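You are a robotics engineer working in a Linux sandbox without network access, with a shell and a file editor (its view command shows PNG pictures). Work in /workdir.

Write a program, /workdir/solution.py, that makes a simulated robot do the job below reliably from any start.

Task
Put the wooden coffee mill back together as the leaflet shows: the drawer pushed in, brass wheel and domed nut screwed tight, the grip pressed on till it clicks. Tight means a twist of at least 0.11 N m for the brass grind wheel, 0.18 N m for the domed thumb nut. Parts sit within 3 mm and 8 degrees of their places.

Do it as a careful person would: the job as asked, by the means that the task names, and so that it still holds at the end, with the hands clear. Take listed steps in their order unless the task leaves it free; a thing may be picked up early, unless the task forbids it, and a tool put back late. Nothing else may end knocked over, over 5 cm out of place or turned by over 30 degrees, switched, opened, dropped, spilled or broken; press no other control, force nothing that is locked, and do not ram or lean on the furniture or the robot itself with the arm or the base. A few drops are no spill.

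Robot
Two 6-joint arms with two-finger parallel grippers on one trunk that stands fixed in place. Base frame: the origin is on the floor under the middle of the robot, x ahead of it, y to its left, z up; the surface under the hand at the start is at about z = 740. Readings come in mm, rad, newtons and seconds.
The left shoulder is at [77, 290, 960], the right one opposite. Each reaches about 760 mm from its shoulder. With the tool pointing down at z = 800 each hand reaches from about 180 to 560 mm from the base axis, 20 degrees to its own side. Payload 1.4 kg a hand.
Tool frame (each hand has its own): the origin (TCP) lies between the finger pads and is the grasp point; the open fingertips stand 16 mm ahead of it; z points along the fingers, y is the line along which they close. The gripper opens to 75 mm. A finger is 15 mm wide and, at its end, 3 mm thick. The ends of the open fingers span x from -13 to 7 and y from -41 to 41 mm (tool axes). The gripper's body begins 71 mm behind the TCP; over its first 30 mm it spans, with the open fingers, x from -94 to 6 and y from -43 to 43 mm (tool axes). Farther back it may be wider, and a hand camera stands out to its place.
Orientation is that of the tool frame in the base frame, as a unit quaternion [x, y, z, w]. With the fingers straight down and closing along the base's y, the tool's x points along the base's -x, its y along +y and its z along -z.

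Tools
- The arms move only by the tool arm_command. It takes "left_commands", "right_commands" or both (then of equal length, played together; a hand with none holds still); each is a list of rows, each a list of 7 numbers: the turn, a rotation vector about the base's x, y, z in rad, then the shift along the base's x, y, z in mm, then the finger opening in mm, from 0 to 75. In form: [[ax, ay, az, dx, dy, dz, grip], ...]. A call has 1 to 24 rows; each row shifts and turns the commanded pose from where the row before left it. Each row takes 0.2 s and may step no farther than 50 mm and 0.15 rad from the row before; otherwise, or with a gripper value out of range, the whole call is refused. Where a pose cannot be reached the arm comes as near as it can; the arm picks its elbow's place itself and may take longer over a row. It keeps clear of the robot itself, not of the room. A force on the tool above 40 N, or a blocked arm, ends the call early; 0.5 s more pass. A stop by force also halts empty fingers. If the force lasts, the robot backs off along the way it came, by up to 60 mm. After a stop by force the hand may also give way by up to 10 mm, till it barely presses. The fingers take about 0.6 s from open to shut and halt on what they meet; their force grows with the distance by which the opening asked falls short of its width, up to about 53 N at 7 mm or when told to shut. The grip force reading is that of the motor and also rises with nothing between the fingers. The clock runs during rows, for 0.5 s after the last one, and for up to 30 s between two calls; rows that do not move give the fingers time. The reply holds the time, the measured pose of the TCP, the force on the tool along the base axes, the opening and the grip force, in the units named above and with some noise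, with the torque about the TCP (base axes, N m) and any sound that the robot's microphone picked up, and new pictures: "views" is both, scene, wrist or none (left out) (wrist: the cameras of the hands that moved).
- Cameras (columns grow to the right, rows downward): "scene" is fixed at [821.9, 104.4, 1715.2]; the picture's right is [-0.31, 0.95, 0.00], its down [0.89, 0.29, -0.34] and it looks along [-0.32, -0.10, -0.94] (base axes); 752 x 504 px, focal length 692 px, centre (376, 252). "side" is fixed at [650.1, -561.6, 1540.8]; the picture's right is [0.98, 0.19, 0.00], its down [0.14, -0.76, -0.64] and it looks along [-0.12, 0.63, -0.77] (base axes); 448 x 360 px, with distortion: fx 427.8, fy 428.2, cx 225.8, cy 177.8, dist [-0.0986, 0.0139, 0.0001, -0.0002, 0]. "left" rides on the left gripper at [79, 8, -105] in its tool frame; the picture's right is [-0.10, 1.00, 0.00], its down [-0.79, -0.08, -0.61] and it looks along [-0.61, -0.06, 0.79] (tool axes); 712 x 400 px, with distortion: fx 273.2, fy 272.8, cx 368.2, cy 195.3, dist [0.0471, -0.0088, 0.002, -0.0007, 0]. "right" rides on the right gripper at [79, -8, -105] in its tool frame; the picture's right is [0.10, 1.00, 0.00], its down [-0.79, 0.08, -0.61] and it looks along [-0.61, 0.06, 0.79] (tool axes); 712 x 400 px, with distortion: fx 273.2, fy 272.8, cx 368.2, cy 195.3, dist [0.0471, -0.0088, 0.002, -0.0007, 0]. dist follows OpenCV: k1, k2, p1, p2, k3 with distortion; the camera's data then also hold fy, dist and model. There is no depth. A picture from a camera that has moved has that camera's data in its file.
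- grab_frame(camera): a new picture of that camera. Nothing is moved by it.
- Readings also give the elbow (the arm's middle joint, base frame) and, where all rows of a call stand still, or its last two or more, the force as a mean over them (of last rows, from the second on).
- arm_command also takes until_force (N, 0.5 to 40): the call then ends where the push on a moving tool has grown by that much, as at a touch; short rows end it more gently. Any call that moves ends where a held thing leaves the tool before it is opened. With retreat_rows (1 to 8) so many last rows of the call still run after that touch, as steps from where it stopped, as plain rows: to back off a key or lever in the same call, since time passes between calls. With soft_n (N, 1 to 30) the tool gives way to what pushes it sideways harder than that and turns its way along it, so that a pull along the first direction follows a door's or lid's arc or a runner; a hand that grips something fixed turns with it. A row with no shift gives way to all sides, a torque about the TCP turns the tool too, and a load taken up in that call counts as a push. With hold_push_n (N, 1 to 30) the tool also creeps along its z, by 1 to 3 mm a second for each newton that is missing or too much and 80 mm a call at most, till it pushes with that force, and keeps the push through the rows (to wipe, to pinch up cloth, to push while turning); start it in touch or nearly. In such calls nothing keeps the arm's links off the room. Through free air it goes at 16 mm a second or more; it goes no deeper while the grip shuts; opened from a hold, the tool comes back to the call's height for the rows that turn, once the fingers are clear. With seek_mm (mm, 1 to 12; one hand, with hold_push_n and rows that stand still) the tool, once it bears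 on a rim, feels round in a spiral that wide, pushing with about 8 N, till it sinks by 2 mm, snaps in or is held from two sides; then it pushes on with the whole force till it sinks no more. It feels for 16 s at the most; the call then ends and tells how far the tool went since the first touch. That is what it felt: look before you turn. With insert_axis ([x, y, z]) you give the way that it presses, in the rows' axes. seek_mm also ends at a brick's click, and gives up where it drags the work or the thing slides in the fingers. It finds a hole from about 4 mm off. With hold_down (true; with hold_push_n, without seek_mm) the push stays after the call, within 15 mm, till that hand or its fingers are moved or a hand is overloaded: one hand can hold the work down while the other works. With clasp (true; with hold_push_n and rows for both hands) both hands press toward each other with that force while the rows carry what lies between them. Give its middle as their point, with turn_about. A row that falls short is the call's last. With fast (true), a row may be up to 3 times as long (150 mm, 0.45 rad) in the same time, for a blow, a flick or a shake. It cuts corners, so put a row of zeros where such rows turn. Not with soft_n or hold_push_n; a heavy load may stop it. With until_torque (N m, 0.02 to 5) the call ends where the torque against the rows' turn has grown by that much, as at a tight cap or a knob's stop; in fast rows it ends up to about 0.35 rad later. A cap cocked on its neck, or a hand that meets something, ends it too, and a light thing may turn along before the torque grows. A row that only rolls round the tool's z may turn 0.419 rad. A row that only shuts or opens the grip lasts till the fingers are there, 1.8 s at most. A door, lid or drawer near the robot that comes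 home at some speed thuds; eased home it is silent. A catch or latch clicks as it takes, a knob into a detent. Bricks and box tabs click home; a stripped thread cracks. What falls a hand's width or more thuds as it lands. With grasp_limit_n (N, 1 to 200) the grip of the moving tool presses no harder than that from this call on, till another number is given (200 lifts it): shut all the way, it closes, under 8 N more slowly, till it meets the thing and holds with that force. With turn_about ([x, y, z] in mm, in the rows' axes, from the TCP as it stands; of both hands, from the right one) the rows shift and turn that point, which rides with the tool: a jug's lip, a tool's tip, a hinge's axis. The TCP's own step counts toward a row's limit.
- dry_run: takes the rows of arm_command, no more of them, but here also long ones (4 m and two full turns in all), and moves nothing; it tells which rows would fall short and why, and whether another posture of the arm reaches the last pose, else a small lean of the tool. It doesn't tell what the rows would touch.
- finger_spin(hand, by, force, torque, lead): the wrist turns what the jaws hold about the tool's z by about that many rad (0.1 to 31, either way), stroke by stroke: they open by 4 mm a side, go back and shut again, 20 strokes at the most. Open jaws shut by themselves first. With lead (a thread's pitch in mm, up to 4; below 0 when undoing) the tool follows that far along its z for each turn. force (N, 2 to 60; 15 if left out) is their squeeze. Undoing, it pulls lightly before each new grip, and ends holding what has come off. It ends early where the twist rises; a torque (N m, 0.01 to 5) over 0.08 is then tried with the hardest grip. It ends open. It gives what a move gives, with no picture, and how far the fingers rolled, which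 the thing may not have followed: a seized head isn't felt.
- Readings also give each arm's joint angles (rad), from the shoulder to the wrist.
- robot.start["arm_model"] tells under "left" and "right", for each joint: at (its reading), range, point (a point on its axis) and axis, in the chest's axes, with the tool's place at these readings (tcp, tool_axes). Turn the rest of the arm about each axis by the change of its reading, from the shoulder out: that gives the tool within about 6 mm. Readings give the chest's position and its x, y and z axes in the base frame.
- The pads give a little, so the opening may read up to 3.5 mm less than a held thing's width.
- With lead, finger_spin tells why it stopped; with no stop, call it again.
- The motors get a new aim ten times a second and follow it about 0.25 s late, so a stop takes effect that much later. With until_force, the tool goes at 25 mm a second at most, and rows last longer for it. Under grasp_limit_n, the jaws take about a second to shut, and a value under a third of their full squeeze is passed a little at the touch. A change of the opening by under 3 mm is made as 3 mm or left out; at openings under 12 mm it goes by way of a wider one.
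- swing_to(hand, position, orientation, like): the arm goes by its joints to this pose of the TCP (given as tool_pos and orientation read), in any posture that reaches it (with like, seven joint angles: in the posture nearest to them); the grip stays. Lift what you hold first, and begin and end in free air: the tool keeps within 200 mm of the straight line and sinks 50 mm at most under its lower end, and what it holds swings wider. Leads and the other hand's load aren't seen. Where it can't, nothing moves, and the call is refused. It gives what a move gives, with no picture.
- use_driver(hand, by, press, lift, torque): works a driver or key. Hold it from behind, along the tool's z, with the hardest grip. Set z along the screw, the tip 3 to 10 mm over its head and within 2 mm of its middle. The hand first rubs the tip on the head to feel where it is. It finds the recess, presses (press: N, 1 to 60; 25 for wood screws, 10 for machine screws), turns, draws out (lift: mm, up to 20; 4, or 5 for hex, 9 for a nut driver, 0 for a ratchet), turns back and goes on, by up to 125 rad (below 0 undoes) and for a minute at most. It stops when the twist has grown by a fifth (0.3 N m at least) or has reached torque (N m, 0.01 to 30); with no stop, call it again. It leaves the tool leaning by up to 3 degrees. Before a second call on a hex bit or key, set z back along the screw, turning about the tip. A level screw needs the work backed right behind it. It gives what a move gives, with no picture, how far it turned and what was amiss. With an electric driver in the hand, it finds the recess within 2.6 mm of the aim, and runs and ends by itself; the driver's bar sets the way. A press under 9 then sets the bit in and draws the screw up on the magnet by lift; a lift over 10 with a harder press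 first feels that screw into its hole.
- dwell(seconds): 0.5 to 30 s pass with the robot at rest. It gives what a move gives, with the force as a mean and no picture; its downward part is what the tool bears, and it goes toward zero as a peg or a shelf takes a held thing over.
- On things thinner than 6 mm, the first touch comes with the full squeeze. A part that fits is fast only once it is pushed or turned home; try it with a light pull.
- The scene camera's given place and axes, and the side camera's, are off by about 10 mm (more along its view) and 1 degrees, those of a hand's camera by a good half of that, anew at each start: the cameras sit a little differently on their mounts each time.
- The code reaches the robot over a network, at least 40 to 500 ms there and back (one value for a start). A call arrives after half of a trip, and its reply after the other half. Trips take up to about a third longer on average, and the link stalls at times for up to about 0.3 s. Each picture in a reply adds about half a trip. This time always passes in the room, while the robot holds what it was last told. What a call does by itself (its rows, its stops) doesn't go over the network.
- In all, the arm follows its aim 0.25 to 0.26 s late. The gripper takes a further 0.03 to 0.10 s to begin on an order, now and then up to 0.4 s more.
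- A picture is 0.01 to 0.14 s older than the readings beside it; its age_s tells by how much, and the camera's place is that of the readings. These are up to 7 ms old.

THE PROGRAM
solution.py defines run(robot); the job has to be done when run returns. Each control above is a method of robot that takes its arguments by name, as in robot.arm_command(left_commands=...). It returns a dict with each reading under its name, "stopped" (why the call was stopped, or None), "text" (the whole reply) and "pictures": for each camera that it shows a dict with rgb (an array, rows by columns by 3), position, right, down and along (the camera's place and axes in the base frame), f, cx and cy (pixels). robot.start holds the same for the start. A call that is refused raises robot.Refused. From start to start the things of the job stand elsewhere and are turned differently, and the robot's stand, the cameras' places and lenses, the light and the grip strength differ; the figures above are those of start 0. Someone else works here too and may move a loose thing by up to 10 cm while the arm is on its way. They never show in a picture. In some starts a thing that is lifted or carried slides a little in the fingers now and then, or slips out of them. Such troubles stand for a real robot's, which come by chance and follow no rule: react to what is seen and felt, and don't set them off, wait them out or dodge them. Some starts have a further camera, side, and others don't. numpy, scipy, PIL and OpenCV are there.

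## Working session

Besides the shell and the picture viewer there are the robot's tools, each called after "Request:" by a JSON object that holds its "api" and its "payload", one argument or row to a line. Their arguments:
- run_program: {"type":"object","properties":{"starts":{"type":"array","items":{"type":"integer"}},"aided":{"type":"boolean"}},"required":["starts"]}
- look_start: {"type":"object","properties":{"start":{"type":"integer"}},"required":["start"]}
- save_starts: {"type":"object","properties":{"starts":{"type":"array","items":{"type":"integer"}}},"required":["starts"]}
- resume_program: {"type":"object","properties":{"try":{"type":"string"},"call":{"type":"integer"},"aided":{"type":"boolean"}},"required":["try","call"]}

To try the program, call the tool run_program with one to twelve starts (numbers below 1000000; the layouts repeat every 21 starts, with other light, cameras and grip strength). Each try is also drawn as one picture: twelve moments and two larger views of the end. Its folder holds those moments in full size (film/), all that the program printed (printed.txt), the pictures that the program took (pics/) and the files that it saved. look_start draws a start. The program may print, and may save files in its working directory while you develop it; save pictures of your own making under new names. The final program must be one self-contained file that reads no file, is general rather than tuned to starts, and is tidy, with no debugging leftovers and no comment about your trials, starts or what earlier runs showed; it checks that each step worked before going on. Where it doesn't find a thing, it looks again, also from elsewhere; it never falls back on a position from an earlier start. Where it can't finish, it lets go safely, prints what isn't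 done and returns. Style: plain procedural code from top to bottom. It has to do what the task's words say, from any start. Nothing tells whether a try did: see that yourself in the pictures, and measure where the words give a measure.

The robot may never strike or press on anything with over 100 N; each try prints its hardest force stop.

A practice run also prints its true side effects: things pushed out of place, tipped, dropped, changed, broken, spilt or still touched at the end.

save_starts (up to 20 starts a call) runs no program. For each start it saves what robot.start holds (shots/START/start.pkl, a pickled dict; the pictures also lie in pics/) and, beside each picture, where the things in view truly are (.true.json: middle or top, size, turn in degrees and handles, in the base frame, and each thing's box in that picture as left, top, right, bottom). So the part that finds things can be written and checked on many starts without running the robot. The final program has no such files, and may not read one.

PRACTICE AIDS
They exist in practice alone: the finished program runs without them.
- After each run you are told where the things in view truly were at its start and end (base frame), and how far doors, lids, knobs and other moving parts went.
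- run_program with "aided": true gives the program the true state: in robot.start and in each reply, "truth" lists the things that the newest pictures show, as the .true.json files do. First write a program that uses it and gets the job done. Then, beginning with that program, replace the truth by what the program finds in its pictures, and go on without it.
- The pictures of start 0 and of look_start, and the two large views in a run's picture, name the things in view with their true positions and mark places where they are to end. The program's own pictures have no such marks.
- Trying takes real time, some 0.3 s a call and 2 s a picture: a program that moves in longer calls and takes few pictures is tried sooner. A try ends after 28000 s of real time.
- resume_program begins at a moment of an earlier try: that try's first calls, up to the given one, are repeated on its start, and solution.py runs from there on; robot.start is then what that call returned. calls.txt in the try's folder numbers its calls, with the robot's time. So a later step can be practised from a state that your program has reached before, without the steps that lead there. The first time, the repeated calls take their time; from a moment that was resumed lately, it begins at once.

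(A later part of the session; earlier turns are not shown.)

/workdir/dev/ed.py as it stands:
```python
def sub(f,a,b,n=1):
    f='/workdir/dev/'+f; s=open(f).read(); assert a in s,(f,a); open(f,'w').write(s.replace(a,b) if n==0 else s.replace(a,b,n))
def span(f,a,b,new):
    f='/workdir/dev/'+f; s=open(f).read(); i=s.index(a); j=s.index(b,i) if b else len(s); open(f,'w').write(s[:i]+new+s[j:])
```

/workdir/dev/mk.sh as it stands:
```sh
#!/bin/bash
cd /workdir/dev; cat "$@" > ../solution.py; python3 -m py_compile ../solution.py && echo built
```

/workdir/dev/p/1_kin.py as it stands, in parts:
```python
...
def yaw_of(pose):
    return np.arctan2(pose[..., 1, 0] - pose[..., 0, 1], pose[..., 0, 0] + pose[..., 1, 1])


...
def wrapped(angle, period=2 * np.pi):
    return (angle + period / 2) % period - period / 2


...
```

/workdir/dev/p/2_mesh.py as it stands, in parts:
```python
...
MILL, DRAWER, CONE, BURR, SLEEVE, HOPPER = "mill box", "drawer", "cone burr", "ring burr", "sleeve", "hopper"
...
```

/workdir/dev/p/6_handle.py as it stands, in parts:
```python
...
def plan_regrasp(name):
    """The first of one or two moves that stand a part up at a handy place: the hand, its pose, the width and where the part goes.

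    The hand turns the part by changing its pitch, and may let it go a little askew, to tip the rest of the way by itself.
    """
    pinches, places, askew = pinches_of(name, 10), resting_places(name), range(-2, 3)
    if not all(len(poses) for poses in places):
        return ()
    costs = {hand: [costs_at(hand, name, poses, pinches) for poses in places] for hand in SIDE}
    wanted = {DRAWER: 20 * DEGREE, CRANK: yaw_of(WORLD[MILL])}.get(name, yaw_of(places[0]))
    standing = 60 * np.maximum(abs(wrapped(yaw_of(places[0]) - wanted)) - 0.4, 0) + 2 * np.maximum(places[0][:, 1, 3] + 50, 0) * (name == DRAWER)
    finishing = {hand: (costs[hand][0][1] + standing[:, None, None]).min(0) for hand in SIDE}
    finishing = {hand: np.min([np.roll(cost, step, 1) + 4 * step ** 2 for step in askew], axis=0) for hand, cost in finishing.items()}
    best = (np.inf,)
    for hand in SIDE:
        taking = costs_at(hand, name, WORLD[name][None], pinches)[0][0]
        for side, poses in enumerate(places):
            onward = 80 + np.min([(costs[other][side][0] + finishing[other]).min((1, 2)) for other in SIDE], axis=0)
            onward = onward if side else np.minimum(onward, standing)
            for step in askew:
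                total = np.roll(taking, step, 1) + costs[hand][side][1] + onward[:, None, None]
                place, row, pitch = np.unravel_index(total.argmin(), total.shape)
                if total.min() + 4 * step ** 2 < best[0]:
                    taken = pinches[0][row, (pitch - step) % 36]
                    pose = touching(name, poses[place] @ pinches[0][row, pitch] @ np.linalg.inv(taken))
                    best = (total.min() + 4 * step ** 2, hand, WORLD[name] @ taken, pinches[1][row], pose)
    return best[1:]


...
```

```bash
cd /workdir/dev; cat > x.py <<'E'
from ed import *
sub('p/6_handle.py','''    standing = 60 * np.maximum(abs(wrapped(yaw_of(places[0]) - wanted)) - 0.4, 0) + 2 * np.maximum(places[0][:, 1, 3] + 50, 0) * (name == DRAWER)
''','''    standing = 60 * np.maximum(abs(wrapped(yaw_of(places[0]) - wanted)) - 0.4, 0)
    standing += 2 * np.maximum(places[0][:, 1, 3] + 50, 0) * (name == DRAWER)
''')
E
python3 x.py; awk 'length>135{print FILENAME": "FNR": "length}' p/*.py; ./mk.sh p/*.py h.py e22.py; cat h.py e22.py; cat p/A_job.py
```

```text
built
# ================= DEV HARNESS
import pickle,glob,os,time,sys,traceback
np.set_printoptions(precision=1,suppress=True,linewidth=190)
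NAMES={'table mill box':MILL,'grounds tray':DRAWER,'cone burr':CONE,'ring burr':BURR,'white sleeve':SLEEVE,'green hopper':HOPPER,'brass grind wheel':WHEEL,'red lock ring':LOCK,'black crank':CRANK,'domed thumb nut':NUT,'wooden crank grip':GRIP,'leaflet':LEAFLET}
ORIGIN={CRANK:[-38,0,0],DRAWER:[0,-23.6,0]}
DEV={'truth':{},'calls':0,'verbose':False,'n':0}
def force_on(hand):
    reading = LINK["reading"]
    return np.array(reading.get(hand + "_mean force", reading[hand + "_force"]), float)


def note_truth(r):
    t=r.get('truth')
    if t:
        for x in (t['things'] if isinstance(t,dict) else t):
            if x['name'] in NAMES and not (x['name']=='leaflet' and x['centre'][1]<-400): DEV['truth'][NAMES[x['name']]]=x
def true_world():
    return {n:upright([*t['centre'][:2],t['foot_top_z'][0]],np.radians(t['yaw']))@upright(ORIGIN.get(n,[0,0,0])) for n,t in DEV['truth'].items()}
class Proxy:
    def __init__(s,r): s.r=r; s.start=r.start; s.Refused=r.Refused; note_truth(r.start)
    def __getattr__(s,k):
        def f(**kw):
            DEV['calls']+=1; r=getattr(s.r,k)(**kw); note_truth(r)
            if r.get('stopped') and 'torque grew' not in r['stopped']: print('   [%d] STOP'%DEV['calls'],str(r['stopped'])[:140]); log('STOP',r['stopped'])
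            ex={k:v for k,v in r.items() if k not in('pictures','text','truth','stopped','time_s','taken','stops so far','chest position','chest axes') and not k.startswith(('left_','right_')) and 'joints allow' not in k and 'stopped in' not in k and 'hardest press' not in k}
            if k=='arm_command':
                h='left' if 'left_commands' in kw else 'right'; old=LINK['reading']; LINK['reading']=r; T=tool_now(h); d=step_between(ARM[h]['aim'],read_pose(h)); LINK['reading']=old
                print(DEV['calls'],sys._getframe(2).f_code.co_name,sys._getframe(3).f_code.co_name,h[0],len(kw[h+'_commands']),'t',r['time_s'],T[:3,3],tdesc(T),'lag',d[:3],'%.1f'%np.degrees(np.linalg.norm(d[3:])),'F',np.array(r[h+'_force']),'gap',r[h+'_finger_gap'],r[h+'_grasp_force'],file=TRACE)
            if ex: log('EXTRA',str(ex)[:400])
            return r
        return f
def slim(v): return {k:x for k,x in v.items() if k not in('image','slope')}
def fat(v): v['image']=cv2.GaussianBlur(v['rgb'],(0,0),0.6); return v
def checkpoint(name,**more):
    LINK['reading']=r=LINK['robot'].dwell(seconds=0.5)
    pickle.dump(dict(ARM=ARM,WORLD=WORLD,MOUNTED=MOUNTED,LINK={k:v for k,v in LINK.items() if k not in('robot','reading')},reading={k:v for k,v in r.items() if k!='pictures'},DEV=DEV,name=name,more=more),open(f'ck_{name}.pkl','wb'))
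    log('CK',name,'call',DEV['calls'],'t',r['time_s'],'cpu %.0f'%time.process_time())
def restore(robot):
    if robot.start['time_s']==0: return None
    best=None
    for f in glob.glob('/workdir/runs/*/ck_*.pkl'):
        c=pickle.load(open(f,'rb')); r=c['reading']
        d=abs(r['time_s']-robot.start['time_s'])+sum(abs(np.subtract(r[h+'_tool_pos'],robot.start[h+'_tool_pos'])).sum() for h in SIDE)
        if best is None or d<best[0]: best=d,c,f
    d,c,f=best; log('restored',f,'diff %.2f'%d); LINK['heard']=''; ARM.update(c['ARM']); WORLD.update(c['WORLD']); LINK.update(c['LINK']); DEV.update(c['DEV']); LINK.update(robot=robot,reading=robot.start); WORLD.setdefault(SPINDLE,WORLD[MILL]); MOUNTED[:]=c.get('MOUNTED',[SPINDLE]); [ARM[h].setdefault('held',0) for h in SIDE]; return c['name']
def overlay(v,poses=None,g=0.7):
    poses=poses or WORLD; im=(255*(v['rgb'][...,::-1]/255.)**g).astype(np.uint8); im=cv2.resize(im,None,fx=2,fy=2,interpolation=cv2.INTER_CUBIC); inv=np.linalg.inv(v['pose'])
    for n,P in poses.items():
        i=seen_edges(v,n,P,{**WORLD,**poses})
        for p in to_pixels(v,apply(inv@P,SHAPES[n]['points'][i]))*2+.5: cv2.circle(im,(int(p[0]*8),int(p[1]*8)),7,(255,0,255),-1,cv2.LINE_AA,3)
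    return im
def shot(tag,*views):
    for v in views: DEV['n']+=1; cv2.imwrite(f"ov_{DEV['n']:03d}_{tag}_{v['camera']}.jpg",overlay(v))
def rep(hand,tag=''):
    T=tool_now(hand); r=LINK['reading']; d=step_between(ARM[hand]['aim'],read_pose(hand))
    print(' ',tag,hand[0],'p',T[:3,3],'lag',d[:3],np.degrees(d[3:]),'F',force_on(hand),'T',np.round(np.array(r[hand+'_torque'])*100),'gap',r[hand+'_finger_gap'],r[hand+'_grasp_force'])
def compare(names=None):
    T=true_world(); G=WORLD[MILL]@np.linalg.inv(T[MILL])
    for n in names or WORLD:
        if n in T and n in WORLD: print('   %-12s'%n,WORLD[n][:3,3],'err',WORLD[n][:3,3]-T[n][:3,3],'yaw %.1f/%.0f'%(np.degrees(yaw_of(WORLD[n])),DEV['truth'][n]['yaw']),'lean %.1f/%s'%(np.degrees(lean_of(WORLD[n])),DEV['truth'][n]['tilt']))
def jrep(h,tag=''):
    j,l=posture(h); r=LINK['reading']
    print(tag,'p',tool_now(h)[:3,3],'jlag',np.degrees(l),'F',force_on(h),'T',np.round(np.array(r[h+'_torque'])*100),'gap',r[h+'_finger_gap'],r[h+'_grasp_force'])
def tr(name,tag=''):
    r=LINK['robot'].grab_frame(camera='scene'); T=true_world(); t=DEV['truth'][name]
    print('   TRUE',tag,name.split()[-1],apply(np.linalg.inv(T[MILL]),T[name][:3,3]),t['yaw'],t['tilt'],'| mill',T[MILL][:2,3],DEV['truth'][MILL]['yaw'],DEV['truth'][MILL]['tilt'],'| est',apply(np.linalg.inv(WORLD[MILL]),WORLD[name][:3,3]))
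def wrench(hand):
    j,l=posture(hand); J=jacobian(hand,j); w=np.linalg.solve(J,l*STIFFNESS)
    return 'lag %s T %s F %s'%(np.round(np.degrees(l)*10),np.round(np.array(LINK['reading'][hand+'_torque'])*100),force_on(hand))
LOG=open('log.txt','a',buffering=1); TRACE=open('trace.txt','a',buffering=1)
_print=print
def log(*a): _print('[%d]'%DEV['calls'],*a,file=LOG)
def print(*a,**k):
    _print(*a,**k)
    if 'file' not in k: log('PRINT',*a)
    if 'file' not in k and sys.exc_info()[1] and not isinstance(sys.exc_info()[1],Trouble): log(traceback.format_exc()); _print('CRASH',traceback.format_exc()[-400:])
def wrap(fname,after=None,before=None):
    f=globals()[fname]
    def g(*a,**k):
        if before: before(*a,**k)
        r=f(*a,**k)
        if after: after(r,*a,**k)
        return r
    globals()[fname]=g
def tstr(name):
    if not DEV.get('aided'): return ''
    LINK['robot'].grab_frame(camera='scene'); T=true_world()
    if name not in T: return ''
    t=DEV['truth'][name]; m=DEV['truth'][MILL]
    return 'TRUE %s %s yaw %s tilt %s | mill %s %s %s'%(name,apply(np.linalg.inv(T[MILL]),T[name][:3,3]),t['yaw']-m['yaw'],t['tilt'],T[MILL][:2,3],m['yaw'],m['tilt'])
def tabs(name):
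    if not DEV.get('aided'): return ''
    LINK['robot'].grab_frame(camera='scene'); t=DEV['truth'][name]; return 'TRUE %s tilt %s yaw %s'%(t['centre'],t['tilt'],t['yaw'])
def rel(name): return '%s yaw %.1f lean %.1f'%(apply(np.linalg.inv(WORLD[MILL]),WORLD[name][:3,3]),np.degrees(wrapped(yaw_of(WORLD[name])-yaw_of(WORLD[MILL]))),np.degrees(lean_of(WORLD[name])))
def tdesc(tool): return 'hd %.0f p %.0f'%(np.degrees(heading_of(tool)),np.degrees(np.arctan2(-tool[2,0],-tool[2,2])))+(' jaw %.0f'%np.degrees(np.arcsin(tool[2,1])) if abs(tool[2,1])>.1 else '')
def _fit(r,views,poses,*a,**k):
    if sys._getframe(2).f_code.co_name=='likeliest': return
    out=''
    for n in poses:
        d=step_between(poses[n],r[0][n]); out+=' %s %.2f/%d d%s %.1f'%(n,*r[1][n],d[:3],np.degrees(np.linalg.norm(d[3:])))
    log('   fit',len(views),out)
    if len(views)<4 and sys._getframe(2).f_code.co_name!='review':
        pickle.dump(dict(views=[slim(v) for v in views],WORLD=WORLD,poses=poses,result=r,by=sys._getframe(3).f_code.co_name,ARM=ARM,MOUNTED=MOUNTED),open('fit_%03d_%s.pkl'%(DEV['calls'],list(poses)[0].split()[-1]),'wb'))
        for v,c in zip(views,r[2]):
            DEV['n']+=1; cv2.imwrite('ov_%03d_c%d_%s_%s.jpg'%(DEV['n'],DEV['calls'],list(poses)[0].split()[-1],v['camera']),overlay({**v,'pose':c},r[0]),[1,70])
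def instrument():
    wrap('fit',_fit)
    wrap('likeliest',lambda r,v,n,*a:log('   likeliest',n,step_between(DEV['was'],WORLD[n])[:3]),lambda v,n,*a:DEV.__setitem__('was',WORLD[n]))
    wrap('take',lambda r,h,n,t,*a:log('took',n,'gap',gap_of(h)),lambda h,n,t,*a:log('take',n,h,tdesc(t),WORLD[n][:3,3],'lean %.0f'%np.degrees(lean_of(WORLD[n])),'cpu %.0f'%time.process_time()))
    wrap('shut_on',None,lambda h,n,w:log('  shut at',(np.linalg.inv(tool_now(h))@WORLD[n])[:3,3]) if n not in TWIST or height_of(n)<50 else 0)
    wrap('settle',lambda r,h,t,*a:r or log('  unsettled',step_between(t,tool_now(h))[:3]))
    wrap('shift_mill',lambda r,g:log('shifted',step_between(g,WORLD[MILL])[:2],'%.1f'%np.degrees(step_between(g,WORLD[MILL])[5]),tstr(MILL)),lambda g:log('shift',step_between(WORLD[MILL],g)[:2],'%.0f'%np.degrees(step_between(WORLD[MILL],g)[5])))
    wrap('put_down',lambda r,h,p:log('put down',p[:3,3]))
    wrap('inspect_drawer',lambda r:log('  drawer',rel(DRAWER),tstr(DRAWER)))
    wrap('push_drawer_home',lambda r:log('home',rel(DRAWER),tstr(DRAWER)))
    wrap('inspect_hold',lambda r,h:log('  hold',rel(ARM[h]['load'][0]),'tip',(WORLD[SPINDLE]-WORLD[MILL])[:2,3]))
    wrap('lower',lambda r,h,n,t:log('  lower',r,rel(n),tstr(n)))
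    wrap('measure_drawer',lambda r,v,f:log('drawer out %.1f'%drawn_out(),v['camera'],tstr(DRAWER)))
    wrap('find_seated',lambda r,v,n,*a:log('seated',n,'%.1f'%(height_of(n)-HOME[n]),rel(n),tstr(n)))
    wrap('feel_in',lambda r,h,n,t,rad:log('  feel',rad,rel(n)))
    wrap('widest_stroke',lambda r,n:log('  strokes',r[0],np.degrees(r[1:])))
    wrap('twist',lambda r,h,n:log('  twist',r,tstr(n) if r else '',tstr(CRANK) if r and n==NUT else ''))
    wrap('press_grip',lambda r:log('pressed',tstr(GRIP),tstr(CRANK)))
    wrap('grasp_for_seat',lambda r,n:DEV.__setitem__('ease',r[0]))
    wrap('withdraw',None,lambda:log('withdraw',repr(sys.exc_info()[1])))
    wrap('overlook',None,lambda h:log('overlook'))
    wrap('candidates',lambda r,n,o,*a,**k:log('cands',n,len(o),*['| %.2f %.2f %s %.0f'%(m,s,apply(P,middle_of(n))[:2].round(),np.degrees(lean_of(P))) for m,s,P in r[:4]]))
    wrap('examine',lambda r,n,P:log('examined',n,r,'%s %.0f'%(apply(WORLD[n],middle_of(n)),np.degrees(lean_of(WORLD[n]))) if r else '',tabs(n)))
    wrap('plan_regrasp',lambda r,n:log('no regrasp',n) if not r else log('regrasp',n,r[0],tdesc(r[1]),'w',r[2],'to',apply(r[3],middle_of(n)),'lean %.0f'%np.degrees(lean_of(r[3])),tdesc(r[3]@np.linalg.inv(WORLD[n])@r[1]),'cpu %.0f'%time.process_time()))
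    wrap('plan_fetch',lambda r,n:log('no fetch',n) if not r else log('fetch',n,r[0],tdesc(r[1]),'to',r[3][:3,3],'cpu %.0f'%time.process_time()))
    wrap('set_on',None,lambda h,n,t:log('  ease %.0f'%DEV['ease']))
real_run=run
def run(robot):
    robot=Proxy(robot); done=restore(robot); DEV['aided']=bool(DEV['truth']); instrument()
    if done is None: begin(robot)
    def cal():
        attempt(survey); LINK['first']=WORLD[MILL]
        if DEV['aided']:
            LINK['robot'].grab_frame(camera='scene'); T=true_world(); G=WORLD[MILL]@np.linalg.inv(T[MILL])
            log('survey errors',np.array([np.linalg.norm((WORLD[n]-G@T[n])[:2,3]) if n in WORLD and n in T else -1 for n in PARTS]))
    steps=[('drawer',lambda:fit_drawer(LINK['first']),())]+[(n.replace(' ','_'),fit_part,(n,)) for n in PARTS[1:]]
    names=[s[0] for s in steps]; name='cal'
    try:
        if done is None: cal(); checkpoint('cal')
        for name,f,a in steps[names.index(done)+1 if done in names else 0:]:
            attempt(f,*a); checkpoint(name)
        withdraw(); print('DONE',DEV['calls'])
    except Exception: print('FAILED in',name,DEV['calls'],traceback.format_exc()[-300:])
    import resource; log('rss',resource.getrusage(0).ru_maxrss//1000,'cpu',time.process_time())
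# ---------------------------------------------------------------- the job

def bring_mill_to(goal):
    if not mill_is_at(goal):
        shift_mill(goal)


def fit_drawer(first):
    """Makes room before the slot, puts the drawer in, pushes it home and brings the mill back near its first pose."""
    if DRAWER not in WORLD:
        raise Trouble("the drawer is not found")
    if DRAWER not in MOUNTED:
        stand_up(DRAWER, MILL, SPINDLE)
    for limit in (2.2, 3.0):
        if DRAWER not in MOUNTED or drawn_out() > FLUSH:
            goal, needed, in_the_way = plan_drawer()
            for name in in_the_way:
                move_aside(name, needed)
            bring_mill_to(goal)
            if DRAWER not in MOUNTED:
                insert_drawer()
            push_drawer_home()
            park("right")
        bring_mill_to(plan_rest(first))
        measure_drawer(look("scene"), 5)
        if drawn_out() < limit:
            return
    raise Trouble("the drawer slides out again")


def fit_part(name):
    """Sets a part on the mill, and screws or presses it home if it is of that kind."""
    if name == GRIP and PIN not in MOUNTED:
        WORLD[PIN] = WORLD[CRANK] @ upright(THROW)
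        MOUNTED.append(PIN)
    if name in MOUNTED or name not in WORLD:
        look_at_seat(name)
    else:
        stand_up(name)
        _, hand, tool, turn = grasp_for_seat(name)
        take(hand, name, tool, WIDTH[name])
        turn += CRANK_LEAD * (name == CRANK)
        set_on(hand, name, turn)
        if name in TWIST:
            start_thread(hand)
        leave_on(hand, name, turn)
    if name in TWIST:
        screw_down(name)
    if name == GRIP:
        press_grip()
    if height_of(name) > HOME[name] + CAUGHT:
        raise Trouble(f"the {name} has not gone down to its place")


def withdraw():
    """Puts back or lets go of whatever is held, and parks both arms."""
    for hand in sorted(SIDE, key=lambda hand: bool(ARM[hand]["load"])):
        if ARM[hand]["load"] and ARM[hand]["load"][0] not in MOUNTED:
            name = ARM[hand]["load"][0]
            if name != DRAWER and off_axis(name) < 25:
                lift_off(hand, name, 20)
            put_down(hand, ARM[hand]["origin"])
        elif ARM[hand]["opening"] == 0 and gap_of(hand) > 3:
            let_go(hand, 35 * UP)
        park(hand)
    for hand in SIDE:
        anchor(hand)


def attempt(step, *args):
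    """Does a step of the job, and tries it again from a fresh look if it goes wrong."""
    for left in range(7, -1, -1):
        for arm in ARM.values():
            arm["avoid"] = arm.pop("failed", np.inf)
        try:
            withdraw()
            if step is not survey:
                review()
            return step(*args)
        except Exception as trouble:
            if not left:
                raise
            print(f"Trying again, as {trouble}.")


def run(robot):
    to_do = list(PARTS)
    try:
        begin(robot)
        attempt(survey)
        first = WORLD[MILL]
        for name in PARTS:
            if name == DRAWER:
                attempt(fit_drawer, first)
            else:
                attempt(fit_part, name)
            to_do.remove(name)
    except Exception as trouble:
        print(f"Stopped, as {trouble}. Not done: {', '.join(to_do)}.")
    for _ in range(3):
        try:
            return withdraw()
        except Exception as trouble:
            print(f"The hands are not clear yet, as {trouble}.")
```

```bash
cd /workdir/dev; cat p/9_act.py
```

```text
# ---------------------------------------------------------------- taking and putting down

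def refit(views, spreads, reaches=REACHES, least=LEAST_SHARE):
    """Updates the poses of some things from pictures, if enough of each outline is found; returns whether it was."""
    poses, quality, _ = fit(views, {name: WORLD[name] for name in spreads}, spreads, reaches)
    if min(share for share, _ in quality.values()) < least:
        return False
    for name, pose in poses.items():
        note_pose(name, pose)
    return True


def confirm(views, name):
    """Makes sure by pictures that a thing rests on the table, within a finger's width of where it should."""
    known = resting(name, WORLD[name])
    turns = np.zeros(1) if spins_freely(name, known) else np.arange(-21, 22, 3) * DEGREE
    searched, _ = best_place(views, name, swung(known, apply(known, middle_of(name)), turns), grid(10.5, 1.5))
    (stayed, (stayed_share, _)), (moved, (moved_share, _)) = (
        [result[name] for result in fit(views, {name: pose}, {name: NEARBY}, REACHES)[:2]] for pose in (known, searched))
    pose, share = (moved, moved_share) if moved_share > stayed_share + 0.12 else (stayed, stayed_share)
    if share < (LEAST_SHARE if name == MILL else FAIR_SHARE if name == DRAWER or lean_of(known) > 0.3 else GOOD_SHARE):
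        if name != MILL:
            forget(name)
        raise Trouble(f"the {name} is not where it was")
    note_seen(views, name, pose)


def look_at(hand, name):
    """Confirms a part below the hand, from higher up if something hides it."""
    views = [look(hand)]
    if len(seen_edges(views[0], name, WORLD[name], WORLD)) < 0.6 * len(seen_edges(views[0], name, WORLD[name], {})):
        low = tool_now(hand)
        glide(hand, shifted(low, 50 * UP), rest=2)
        views.append(look(hand))
        glide(hand, low)
    confirm(views, name)


def shut_on(hand, name, width):
    send(hand, [], 0, rest=2, grasp_limit_n=200)
    if not max(width - 6, 3) < gap_of(hand) < width + 2 + 35 * abs(tool_now(hand)[2, 1]):
        raise Trouble(f"the fingers have missed the {name}")


def take(hand, name, tool, width, back=UP):
    """Picks a part off the table, after a close look at it; the hand comes to it from some way back."""
    hold, planned = np.linalg.inv(tool) @ WORLD[name], link_joints(hand, tool)
    travel(hand, shifted(tool, 40 * back), opening=width + 14, rest=2)
    look_at(hand, name)
    tool = WORLD[name] @ np.linalg.inv(hold)
    links = link_joints(hand, tool)
    if range_left(hand, links) > -0.04 and clearance(hand, links[None], hand_balls(width + 14), solids_but(name)) > -3.5:
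        glide(hand, shifted(tool, 4 * back), 10)
        glide(hand, tool, 3)
        settle(hand, tool, 1.0, 1.0, 4)
    if np.linalg.norm(step_between(tool_now(hand), tool)[:3]) > 5:
        ARM[hand]["failed"] = planned
        raise Trouble(f"the fingers do not get to the {name} that way")
    shut_on(hand, name, width)
    ARM[hand].update(load=(name, np.linalg.inv(tool_now(hand)) @ WORLD[name]), held=min(gap_of(hand), width),
                     origin=WORLD[name], back=back @ tool[:3, :3])
    glide(hand, shifted(tool, 40 * UP), 12)


def let_go(hand, away):
    """Opens the fingers and draws them away from what they held."""
    ARM[hand]["load"] = None
    send(hand, [], max(gap_of(hand), ARM[hand]["held"]) + 12)
    glide(hand, shifted(tool_now(hand), away), 14)


def put_down(hand, pose):
    """Puts the held part on the table; the fingers leave it the way they came."""
    name = ARM[hand]["load"][0]
    travel(hand, tool_for(hand, shifted(pose, 40 * UP)), 20)
    glide(hand, tool_for(hand, shifted(pose, 7 * UP)), 8)
    glide(hand, tool_for(hand, shifted(pose, -1.5 * UP)), 3)
    let_go(hand, 40 * tool_now(hand)[:3, :3] @ ARM[hand]["back"])
    look_at(hand, name)


def is_handy(name, *but):
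    """Whether a part stands so that it can be taken in the usual way and, once the drawer is in, be set on."""
    return can_take(name, *but) and (DRAWER not in MOUNTED or grasp_for_seat(name)[0] > 0)


def clear_round(name):
    """Moves the nearest other part away from one that no hand can take."""
    middle = apply(WORLD[name], middle_of(name))
    gaps = {other: distance_to(solids_of(other, WORLD[other]), middle) for other in loose_things() if other != name}
    near = [other for other in sorted(gaps, key=gaps.get) if gaps[other] < 110 and is_handy(other)]
    if not near:
        raise Trouble(f"no hand can take the {name} as it lies")
    move_aside(near[0], np.r_[middle, 130][None])


def stand_up(name, *but):
    """Brings a part that has fallen over, or lies out of reach, to stand at a handy place; some things may still be in the way."""
    for _ in range(7):
        if is_handy(name, *but):
            return
        move = plan_regrasp(name) or plan_fetch(name)
        if move:
            hand, tool, width, pose = move
            take(hand, name, tool, width, -tool[:3, 2])
            put_down(hand, pose)
            park(hand)
        else:
            clear_round(name)
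    raise Trouble(f"the {name} does not come to stand")


def move_aside(name, needed):
    stand_up(name)
    hand, tool, pose = free_spot(name, needed)
    take(hand, name, tool, WIDTH[name])
    put_down(hand, pose)
    park(hand)


def mill_is_at(goal):
    move = step_between(WORLD[MILL], goal)
    return np.hypot(*move[:2]) < 6 and abs(move[5]) < 3 * DEGREE


def shift_mill(goal):
    """Takes the mill by its collar and slides it to a new pose, so gently that the drawer is not shaken out."""
    choices, flat, solids = [], PITCHES > 46 * DEGREE, solids_but(MILL, *MOUNTED)
    tools = np.array([grasp_pose(MILL, pose, HEADINGS[flat], PITCHES[flat]) for pose in (WORLD[MILL], goal)])
    for hand in SIDE:
        room = np.min([room_for(hand, shifted(tools, lift * UP), hand_balls(72), solids, False) for lift in (0, 30)], axis=(0, 1))
        bends = (link_joints(hand, tools)[..., 4:] ** 2).sum((0, 2))
        merit = np.minimum(room, 25) - 8 * bends + 75 * tools[0, :, 2, 0] - 1000 * (room < 3)
        choices.append((merit.max(), hand, tools[0, merit.argmax()]))
    merit, hand, tool = max(choices, key=lambda choice: choice[0])
    if merit < -500:
        raise Trouble("no hand can slide the mill")
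    hold = np.linalg.inv(tool) @ WORLD[MILL]
    travel(hand, shifted(tool, 25 * UP - 45 * level(heading_of(tool))), opening=75, rest=2)
    confirm([look(hand)], MILL)
    tool = WORLD[MILL] @ np.linalg.inv(hold)
    glide(hand, shifted(tool, 12 * UP))
    glide(hand, tool, 3)
    settle(hand, tool, 1.0, 0.8, 4)
    shut_on(hand, MILL, WIDTH[MILL])
    for _ in range(3):
        hold = np.linalg.inv(tool_now(hand)) @ WORLD[MILL]
        if mill_is_at(goal) or room_for(hand, goal @ np.linalg.inv(hold), hand_balls(72), solids) < 3:
            break
        move = step_between(WORLD[MILL], goal) * [1, 1, 0, 0, 0, 55]
        drag = move / np.linalg.norm(move) * [5, 5, 0, 0, 0, 0.33]
        follow(hand, between(tool_now(hand), goal @ np.linalg.inv(hold)), 1.5, push=drag + np.r_[4 * UP, 0, 0, 0])
        glide(hand, tool_now(hand), rest=2)
        note_pose(MILL, tool_now(hand) @ hold)
        confirm([look(hand)], MILL)
    glide(hand, shifted(tool_now(hand), 12 * UP), 5, opening=75)
    glide(hand, shifted(tool_now(hand), 18 * UP - 45 * level(heading_of(tool_now(hand)))), rest=2)
    confirm([look(hand)], MILL)
    park(hand)


# ---------------------------------------------------------------- the drawer

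def drawn_out():
    return (np.linalg.inv(WORLD[DRAWER]) @ drawer_pose(WORLD[MILL], 0))[1, 3]


def inspect_drawer():
    """Finds from the side and from above where the mill is, and the drawer in the fingers; returns whether it did."""
    views = [look("right"), {**look("scene"), "slack": SCENE_SLACK / 6}]
    if not refit(views, {MILL: NEARBY, DRAWER: IN_HAND}):
        return False
    ARM["right"]["load"] = DRAWER, np.linalg.inv(tool_now("right")) @ WORLD[DRAWER]
    return True


def insert_drawer():
    """Takes the drawer with the right hand, rests its back on the mill's foot and slides it half way in."""
    pitches = PITCHES[:, 0]
    tools = np.array([grasp_pose(DRAWER, drawer_pose(WORLD[MILL], out, lift), 0, pitches) for out, lift in DRAWER_WAY])
    room = room_for("right", tools, hand_balls(WIDTH[DRAWER] + 12), solids_but(DRAWER), False).min(0)
    ease = np.minimum(ease_of("right", DRAWER, WORLD[DRAWER])[:, 0], 100 + 3 * np.minimum(room, 12) - 1000 * (room < 0))
    if ease.max() < 0:
        raise Trouble("there is no room to put the drawer in")
    take("right", DRAWER, grasp_pose(DRAWER, WORLD[DRAWER], 0, pitches[ease.argmax()]), WIDTH[DRAWER])
    travel("right", tool_for("right", drawer_pose(WORLD[MILL], 98, 35)), 20)
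    # The wrist yields so that a push swings the drawer's back outward: it finds the slot best from the near side.
    for aside in (-1, -2.5, -4, 0.5):
        glide("right", tool_for("right", drawer_pose(WORLD[MILL], 98, 12)), 6, rest=2)
        if not inspect_drawer():
            raise Trouble("the drawer and its slot are not seen")
        slot = WORLD[MILL] @ upright([aside, 0, 0])
        settle("right", tool_for("right", drawer_pose(slot, 91, 6)), 1.5, 2.0, 2)
        settle("right", tool_for("right", drawer_pose(slot, 89, 2)), 0.8, 1.2, 4)
        for out in (78, 62, 46):
            glide("right", tool_for("right", drawer_pose(slot if out > 70 else WORLD[MILL], out, 2)), 4)
            if drawn_out() > out + 7:
                break
        if inspect_drawer() and drawn_out() < 54:
            let_go("right", 32 * UP)
            MOUNTED.append(DRAWER)
            return
        glide("right", tool_for("right", drawer_pose(WORLD[MILL], 96, 3)), 6)
    raise Trouble("the drawer does not go into its slot")


def measure_drawer(view, farthest):
    """Finds in a picture how far the drawer stands out of the mill."""
    confirm([view], MILL)
    drawer, _ = best_place([view], DRAWER, [drawer_pose(WORLD[MILL], 0)], np.arange(0, farthest, 0.5)[:, None] * -WORLD[MILL][:3, 1])
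    level_spread = np.r_[2.5, 2.5, 0.1, 1e-3, 1e-3, 0.02]
    poses = fit([view], {MILL: WORLD[MILL], DRAWER: drawer}, {MILL: level_spread, DRAWER: level_spread}, (4, 3, 2, 1.5, 1.2, 1))[0]
    WORLD[DRAWER] = drawer_pose(WORLD[MILL], (np.linalg.inv(poses[DRAWER]) @ drawer_pose(poses[MILL], 0))[1, 3])


def push_drawer_home():
    """Pushes the knob with the back of a finger till the drawer is flush."""
    for beyond in (8, 13, 18):
        room, tool = knob_push(WORLD[MILL], solids_but(DRAWER))
        if room < -3:
            raise Trouble("there is no room to push the drawer home")
        outward = -WORLD[MILL][:3, 1]
        start = shifted(tool, (drawn_out() + 9) * outward)
        travel("right", shifted(start, 30 * UP), opening=0, grasp_limit_n=10)
        glide("right", start, 6)
        settle("right", start, 1.5, 2.0, 3)
        glide("right", shifted(tool, -beyond * outward), 4)
        glide("right", shifted(tool, 14 * outward), 6)
        glide("right", shifted(tool, 14 * outward + 30 * UP), 10, rest=2)
        measure_drawer(look("right"), 55)
        if drawn_out() < FLUSH:
            return
    raise Trouble("the drawer does not go home")


# ---------------------------------------------------------------- setting parts on

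def both_views(hand):
    """Pictures of both hand cameras, in the frame of this hand."""
    return [look(hand), {**look(OTHER[hand]), "slack": 3 * POSE_SLACK}]


def likeliest(views, name, starts, spread):
    """Fits a thing from where it should be and from further starts, and takes the pose that the pictures bear out best."""
    known, choices = WORLD[name], []
    for start in [known, *starts]:
        poses, quality, _ = fit(views, {name: start}, {name: spread}, (3, 2, 1.5, 1.2))
        choices.append((quality[name][0] - 0.012 * np.linalg.norm(step_between(known, poses[name])[:3]), poses[name]))
    WORLD[name] = max(choices, key=lambda choice: choice[0])[1]


def likely_holds(views, name):
    """Poses of a held part that the pictures suggest. The jaws keep it near their middle, but it may have slid along them."""
    ahead = upright(np.zeros(3), heading_of(views[0]["tool"]))
    ways = WORLD[name] @ upright(np.zeros(3), np.arange(-6, 7, 3) * DEGREE if name == CRANK else np.zeros(1))
    cells = [apply(ahead, grid(1, 1, np.arange(-9, 5, 1.5)) + [along, aside, 0])
             for along in range(-9, 10, 3) for aside in (-1.5, 1.5)]
    return [pose for pose, _ in sorted((best_place(views, name, ways, cell) for cell in cells), key=lambda start: -start[1])[:9]]


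def aligned_on_mill(views):
    """Finds the mill in the pictures of both hands; returns their views, held fast where they agree on it."""
    starts, fits = (WORLD[MILL], best_place(views[:1], MILL, [WORLD[MILL]], grid(6, 1.5))[0]), []
    for start in starts:
        poses, quality, cameras = fit(views, {MILL: start}, {MILL: NEARBY}, REACHES[:3] + REACHES)
        fits.append((quality[MILL][0], poses[MILL], cameras))
    share, pose, cameras = max(fits, key=lambda result: result[0])
    if share < LEAST_SHARE:
        raise Trouble("the mill is not where it was")
    note_pose(MILL, pose)
    return [placed_view({**view, "slack": POSE_SLACK / 10}, camera) for view, camera in zip(views, cameras)]


def inspect_hold(hand):
    """Finds, with both hand cameras, how the held part sits in the fingers and where its seat is."""
    name = ARM[hand]["load"][0]
    views, axle = aligned_on_mill(both_views(hand)), axle_for(name)
    likeliest(views, name, likely_holds(views, name), IN_HAND)
    if not refit(views, {name: IN_HAND}, (2, 1.5, 1.2), FAIR_SHARE):
        raise Trouble(f"the {name} is not seen in the fingers")
    ARM[hand]["load"] = name, np.linalg.inv(tool_now(hand)) @ WORLD[name]
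    if height_of(name) > tip_for(name):
        likeliest(views, axle, shifted(WORLD[axle], grid(2.4, 1.2)[::2]), NEARBY * [1, 1, 0.3, 1, 1, 1])


def feel_in(hand, name, turn, radius):
    """Moves a part that has caught on an edge round in a circle, with a light push."""
    tool, share = tool_for(hand, seat_pose(name, height_of(name) - 8, turn)), np.linspace(0, 1, 40)
    widths = radius * np.minimum(1, 5 * np.minimum(share, 1 - share))
    follow(hand, shifted(tool, widths[:, None] * level(3 * np.pi * share)), 2.5)


def lower(hand, name, turn):
    """Lets the held part down over the spindle or the pin, as far as it goes; returns whether it is set on."""
    tip, floor = tip_for(name), SET_ON[name]
    heights = np.r_[tip + 1.5, np.arange(tip - 6, floor, -10), floor - 2]
    for height in heights[heights < height_of(name)]:
        glide(hand, tool_for(hand, seat_pose(name, height, turn)), 4)
        for radius in (2.5, 4, 5.5):
            if height_of(name) > height + 4.5:
                feel_in(hand, name, turn, radius)
        if height_of(name) > height + 4.5 or off_axis(name) > 4.5:
            return False
    return height_of(name) < floor + 3


def lift_off(hand, name, over):
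    """Lifts the held part straight up, till it is over the tip of the spindle or the pin."""
    glide(hand, shifted(tool_now(hand), max(tip_for(name) + over - height_of(name), 1) * UP), 6)


def set_on(hand, name, turn):
    """Carries the held part to the mill and sets it on, with the other hand's camera watching."""
    tip = tip_for(name)
    travel(hand, tool_for(hand, seat_pose(name, tip + 28, turn)), 20)
    glide(hand, tool_for(hand, seat_pose(name, tip + 13, turn)), 6)
    watch(OTHER[hand], seat_pose(name, tip - 15)[:3, 3], tip - 15 - HOME[name], heading_of(tool_now(hand)))
    for _ in range(5):
        inspect_hold(hand)
        if off_axis(name) > 7:
            lift_off(hand, name, 8)
        if height_of(name) > tip + 1:
            settle(hand, tool_for(hand, seat_pose(name, tip + 7, turn)), 1.0, 2.0, 3)
        if lower(hand, name, turn):
            return
        glide(hand, shifted(tool_now(hand), 9 * UP), 4)
    raise Trouble(f"the {name} does not go on")


def rise_from(hand, name):
    """Lets go of a part on the mill, lifts the fingers over the spindle and looks how the part sits."""
    let_go(hand, max(WORLD[MILL][2, 3] + 205 - apply(tool_now(hand), CORNER)[2], 28) * UP)
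    find_seated(both_views(hand), name)


def find_seated(views, name, least=LEAST_SHARE):
    """Finds how high a part sits on the spindle or the pin, and how it is turned."""
    refit(views, {MILL: NEARBY})
    pose = seat_pose(name, HOME[name], turn_of(name))
    if name == CRANK:
        pose = best_turn(views, CRANK, pose if NUT in MOUNTED else pose @ CRANK_DROOP)
    highest = max(height_of(name), SET_ON[name]) + 4
    WORLD[name] = best_place(views, name, [pose], np.arange(-2, highest - HOME[name])[:, None] * UP)[0]
    if not refit(views, {MILL: NEARBY, name: np.r_[0.7, 0.7, 2, DEGREE, DEGREE, 3 * DEGREE]}, (4, 3, 2, 1.5, 1.2), least):
        forget(name)
        raise Trouble(f"the {name} is not seen on the mill")
    note_seen(views, name, WORLD[name])


def leave_on(hand, name, turn):
    """Lets go of a part that is set on; takes it again if it has caught on an edge or, not being round, points the wrong way."""
    MOUNTED.append(name)
    for tries_left in (2, 1, 0):
        tool = tool_now(hand)
        rise_from(hand, name)
        miss, caught = wrapped(turn - turn_of(name)) * (name not in ROUND), height_of(name) > SET_ON[name] + CAUGHT
        if not tries_left or not caught and abs(miss) < 2.2 * DEGREE:
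            return
        glide(hand, shifted(tool, 6 * UP), 10)
        glide(hand, tool, 3)
        settle(hand, tool, 2.0, 2.0, 3)
        shut_on(hand, name, WIDTH[name])
        ARM[hand]["load"] = name, np.linalg.inv(tool_now(hand)) @ WORLD[name]
        tool = swung(tool_now(hand), WORLD[SPINDLE][:3, 3], miss)
        glide(hand, tool, 3)
        settle(hand, tool, 2.0, 3.0, 2)
        if caught:
            lower(hand, name, turn_of(name))


def look_at_seat(name):
    """Looks from two sides whether a part is on the mill, and how it sits there."""
    for hand in SIDE:
        watch(hand, seat_pose(name, HOME[name] + 25)[:3, 3], 25, 45 * DEGREE * SIDE[hand])
    WORLD.setdefault(name, seat_pose(name, tip_for(name)))
    if name not in MOUNTED:
        MOUNTED.append(name)
    find_seated(both_views("right"), name, 0.5)
    for hand in SIDE:
        park(hand)


# ---------------------------------------------------------------- screwing and pressing

def stroke(name, headings, pitch):
    """Tool poses round a part on the spindle, from one heading in the room to another."""
    return grasp_pose(name, seat_pose(name, height_of(name) + 1), np.linspace(*headings, 30) - yaw_of(WORLD[MILL]), pitch)


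def widest_stroke(name):
    """The hand that best turns a part on the spindle, its pitch and the two headings between which it does."""
    seat, choices = seat_pose(name, HOME[name] + 1), []
    for hand in SIDE:
        cramped = range_left(hand, link_joints(hand, grasp_pose(name, seat, HEADINGS, PITCHES))) < 0.15
        easy = ease_of(hand, name, seat, (0, 12, 45)) - 1000 * cramped
        for steps in range(8, 22):
            span = np.min([np.roll(easy, step, axis=1) for step in range(steps + 1)], axis=0) - 100 * abs(PITCHES - 0.6) + 4 * steps
            row, column = np.unravel_index(span.argmax(), span.shape)
            first = wrapped(HEADINGS[row, column] + yaw_of(WORLD[MILL]))
            choices.append((span.max(), hand, PITCHES[row, column], first, first - steps * HEADINGS[0, 1]))
    if max(choices)[0] < 0:
        raise Trouble(f"no hand has room to turn the {name}")
    return max(choices)[1:]


def twist(hand, name):
    """Turns the gripped part slowly with the hardest grip; returns whether its twist stopped the hand."""
    shut_on(hand, name, WIDTH[name])
    aims = [swung(ARM[hand]["aim"], WORLD[SPINDLE][:3, 3], -step * DEGREE) for step in range(1, 21)]
    return "torque" in str(send(hand, aims, until_torque=TWIST[name]))


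def start_thread(hand):
    """Gives the held part its first turn on the thread, with a light push."""
    park(OTHER[hand])
    turning = np.array([swung(tool_now(hand), WORLD[SPINDLE][:3, 3], angle) for angle in np.linspace(0, -65 * DEGREE, 20)])
    follow(hand, turning, push=np.r_[-2 * UP, 0, 0, 0])
    ARM[hand]["load"] = None


def screw_down(name):
    """Runs a part down its thread with a grip that slips, and tightens it till it has stopped the hand twice in a row."""
    hand, pitch, first, last = widest_stroke(name)
    park(OTHER[hand])
    travel(hand, shifted(stroke(name, (first, last), pitch)[15], 42 * UP), opening=WIDTH[name] + 12, rest=2)
    find_seated([look(hand)], name)
    glide(hand, stroke(name, (first, last), pitch)[15], 8)
    stops = 0
    for _ in range(60):
        follow(hand, stroke(name, (heading_of(tool_now(hand)), first), pitch), opening=WIDTH[name] + 12)
        near = height_of(name) < HOME[name] + 1.5
        # Fingers that slide far round a tight part climb off it.
        end = max(first - (20 if stops else 40) * DEGREE, last + 22 * DEGREE) if near else last
        follow(hand, stroke(name, (first, end), pitch), opening=0, grasp_limit_n=9)
        if gap_of(hand) < WIDTH[name] - 6:
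            raise Trouble(f"the fingers have slid off the {name}")
        stops = stops + 1 if near and twist(hand, name) else 0
        if stops == 2:
            break
        WORLD[name] = seat_pose(name, max(height_of(name) - THREAD_PITCH[name] * (first - end) / (2 * np.pi), HOME[name]))
    rise_from(hand, name)
    if stops < 2:
        raise Trouble(f"the {name} does not get tight")
    if name == NUT:
        find_seated(both_views(hand) + [look("scene")], CRANK, 0)


def press_grip():
    """Presses on the grip with shut fingers, harder and harder, till it clicks."""
    top = WORLD[GRIP][:3, 3] * [1, 1, 0] + (WORLD[MILL][2, 3] + HOME[GRIP] + GRIP_HEIGHT + 2) * UP
    tools, choices = tool_pose(top, HEADINGS, PITCHES - 15 * DEGREE) @ upright(-CORNER), []
    for hand in SIDE:
        links, pressing = link_joints(hand, tools), aims_for(hand, tools, np.r_[-30 * UP, 0, 0, 0])
        room = room_for(hand, tools, hand_balls(0), solids_but(GRIP), False)
        left = np.minimum(range_left(hand, links), np.minimum(pressing - JOINT_LOW, JOINT_HIGH - pressing).min(-1))
        merit = np.minimum(room, 15) + 100 * np.minimum(left, 0.25) - 40 * PITCHES - 30 * links[..., 4] ** 2 - 1000 * (room < 3)
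        choices.append((merit.max(), hand, tools[np.unravel_index(merit.argmax(), merit.shape)]))
    _, hand, tool = max(choices, key=lambda choice: choice[0])
    park(OTHER[hand])
    travel(hand, shifted(tool, 25 * UP), opening=0, grasp_limit_n=10)
    glide(hand, shifted(tool, 5 * UP), 5)
    settle(hand, shifted(tool, 4 * UP), 0.8, 1.5, 3)
    glide(hand, tool, 3)
    LINK["heard"] = ""
    for force in (4, 9, 13, 16, 18, 20, 22, 24, 0):
        if not (force and clicked()):
            aims = np.linspace(unchain(hand, ARM[hand]["aim"]), aims_for(hand, tool, np.r_[-force * UP, 0, 0, 0]), 12)
            send(hand, paced(hand, aims, 6 if force else 15), rest=2)
    glide(hand, shifted(tool, 25 * UP), rest=2)
    if not clicked():
        raise Trouble("the grip does not click")
    find_seated(both_views(hand), GRIP)


def clicked():
    return "snap" in LINK["heard"] or "click" in LINK["heard"]
```

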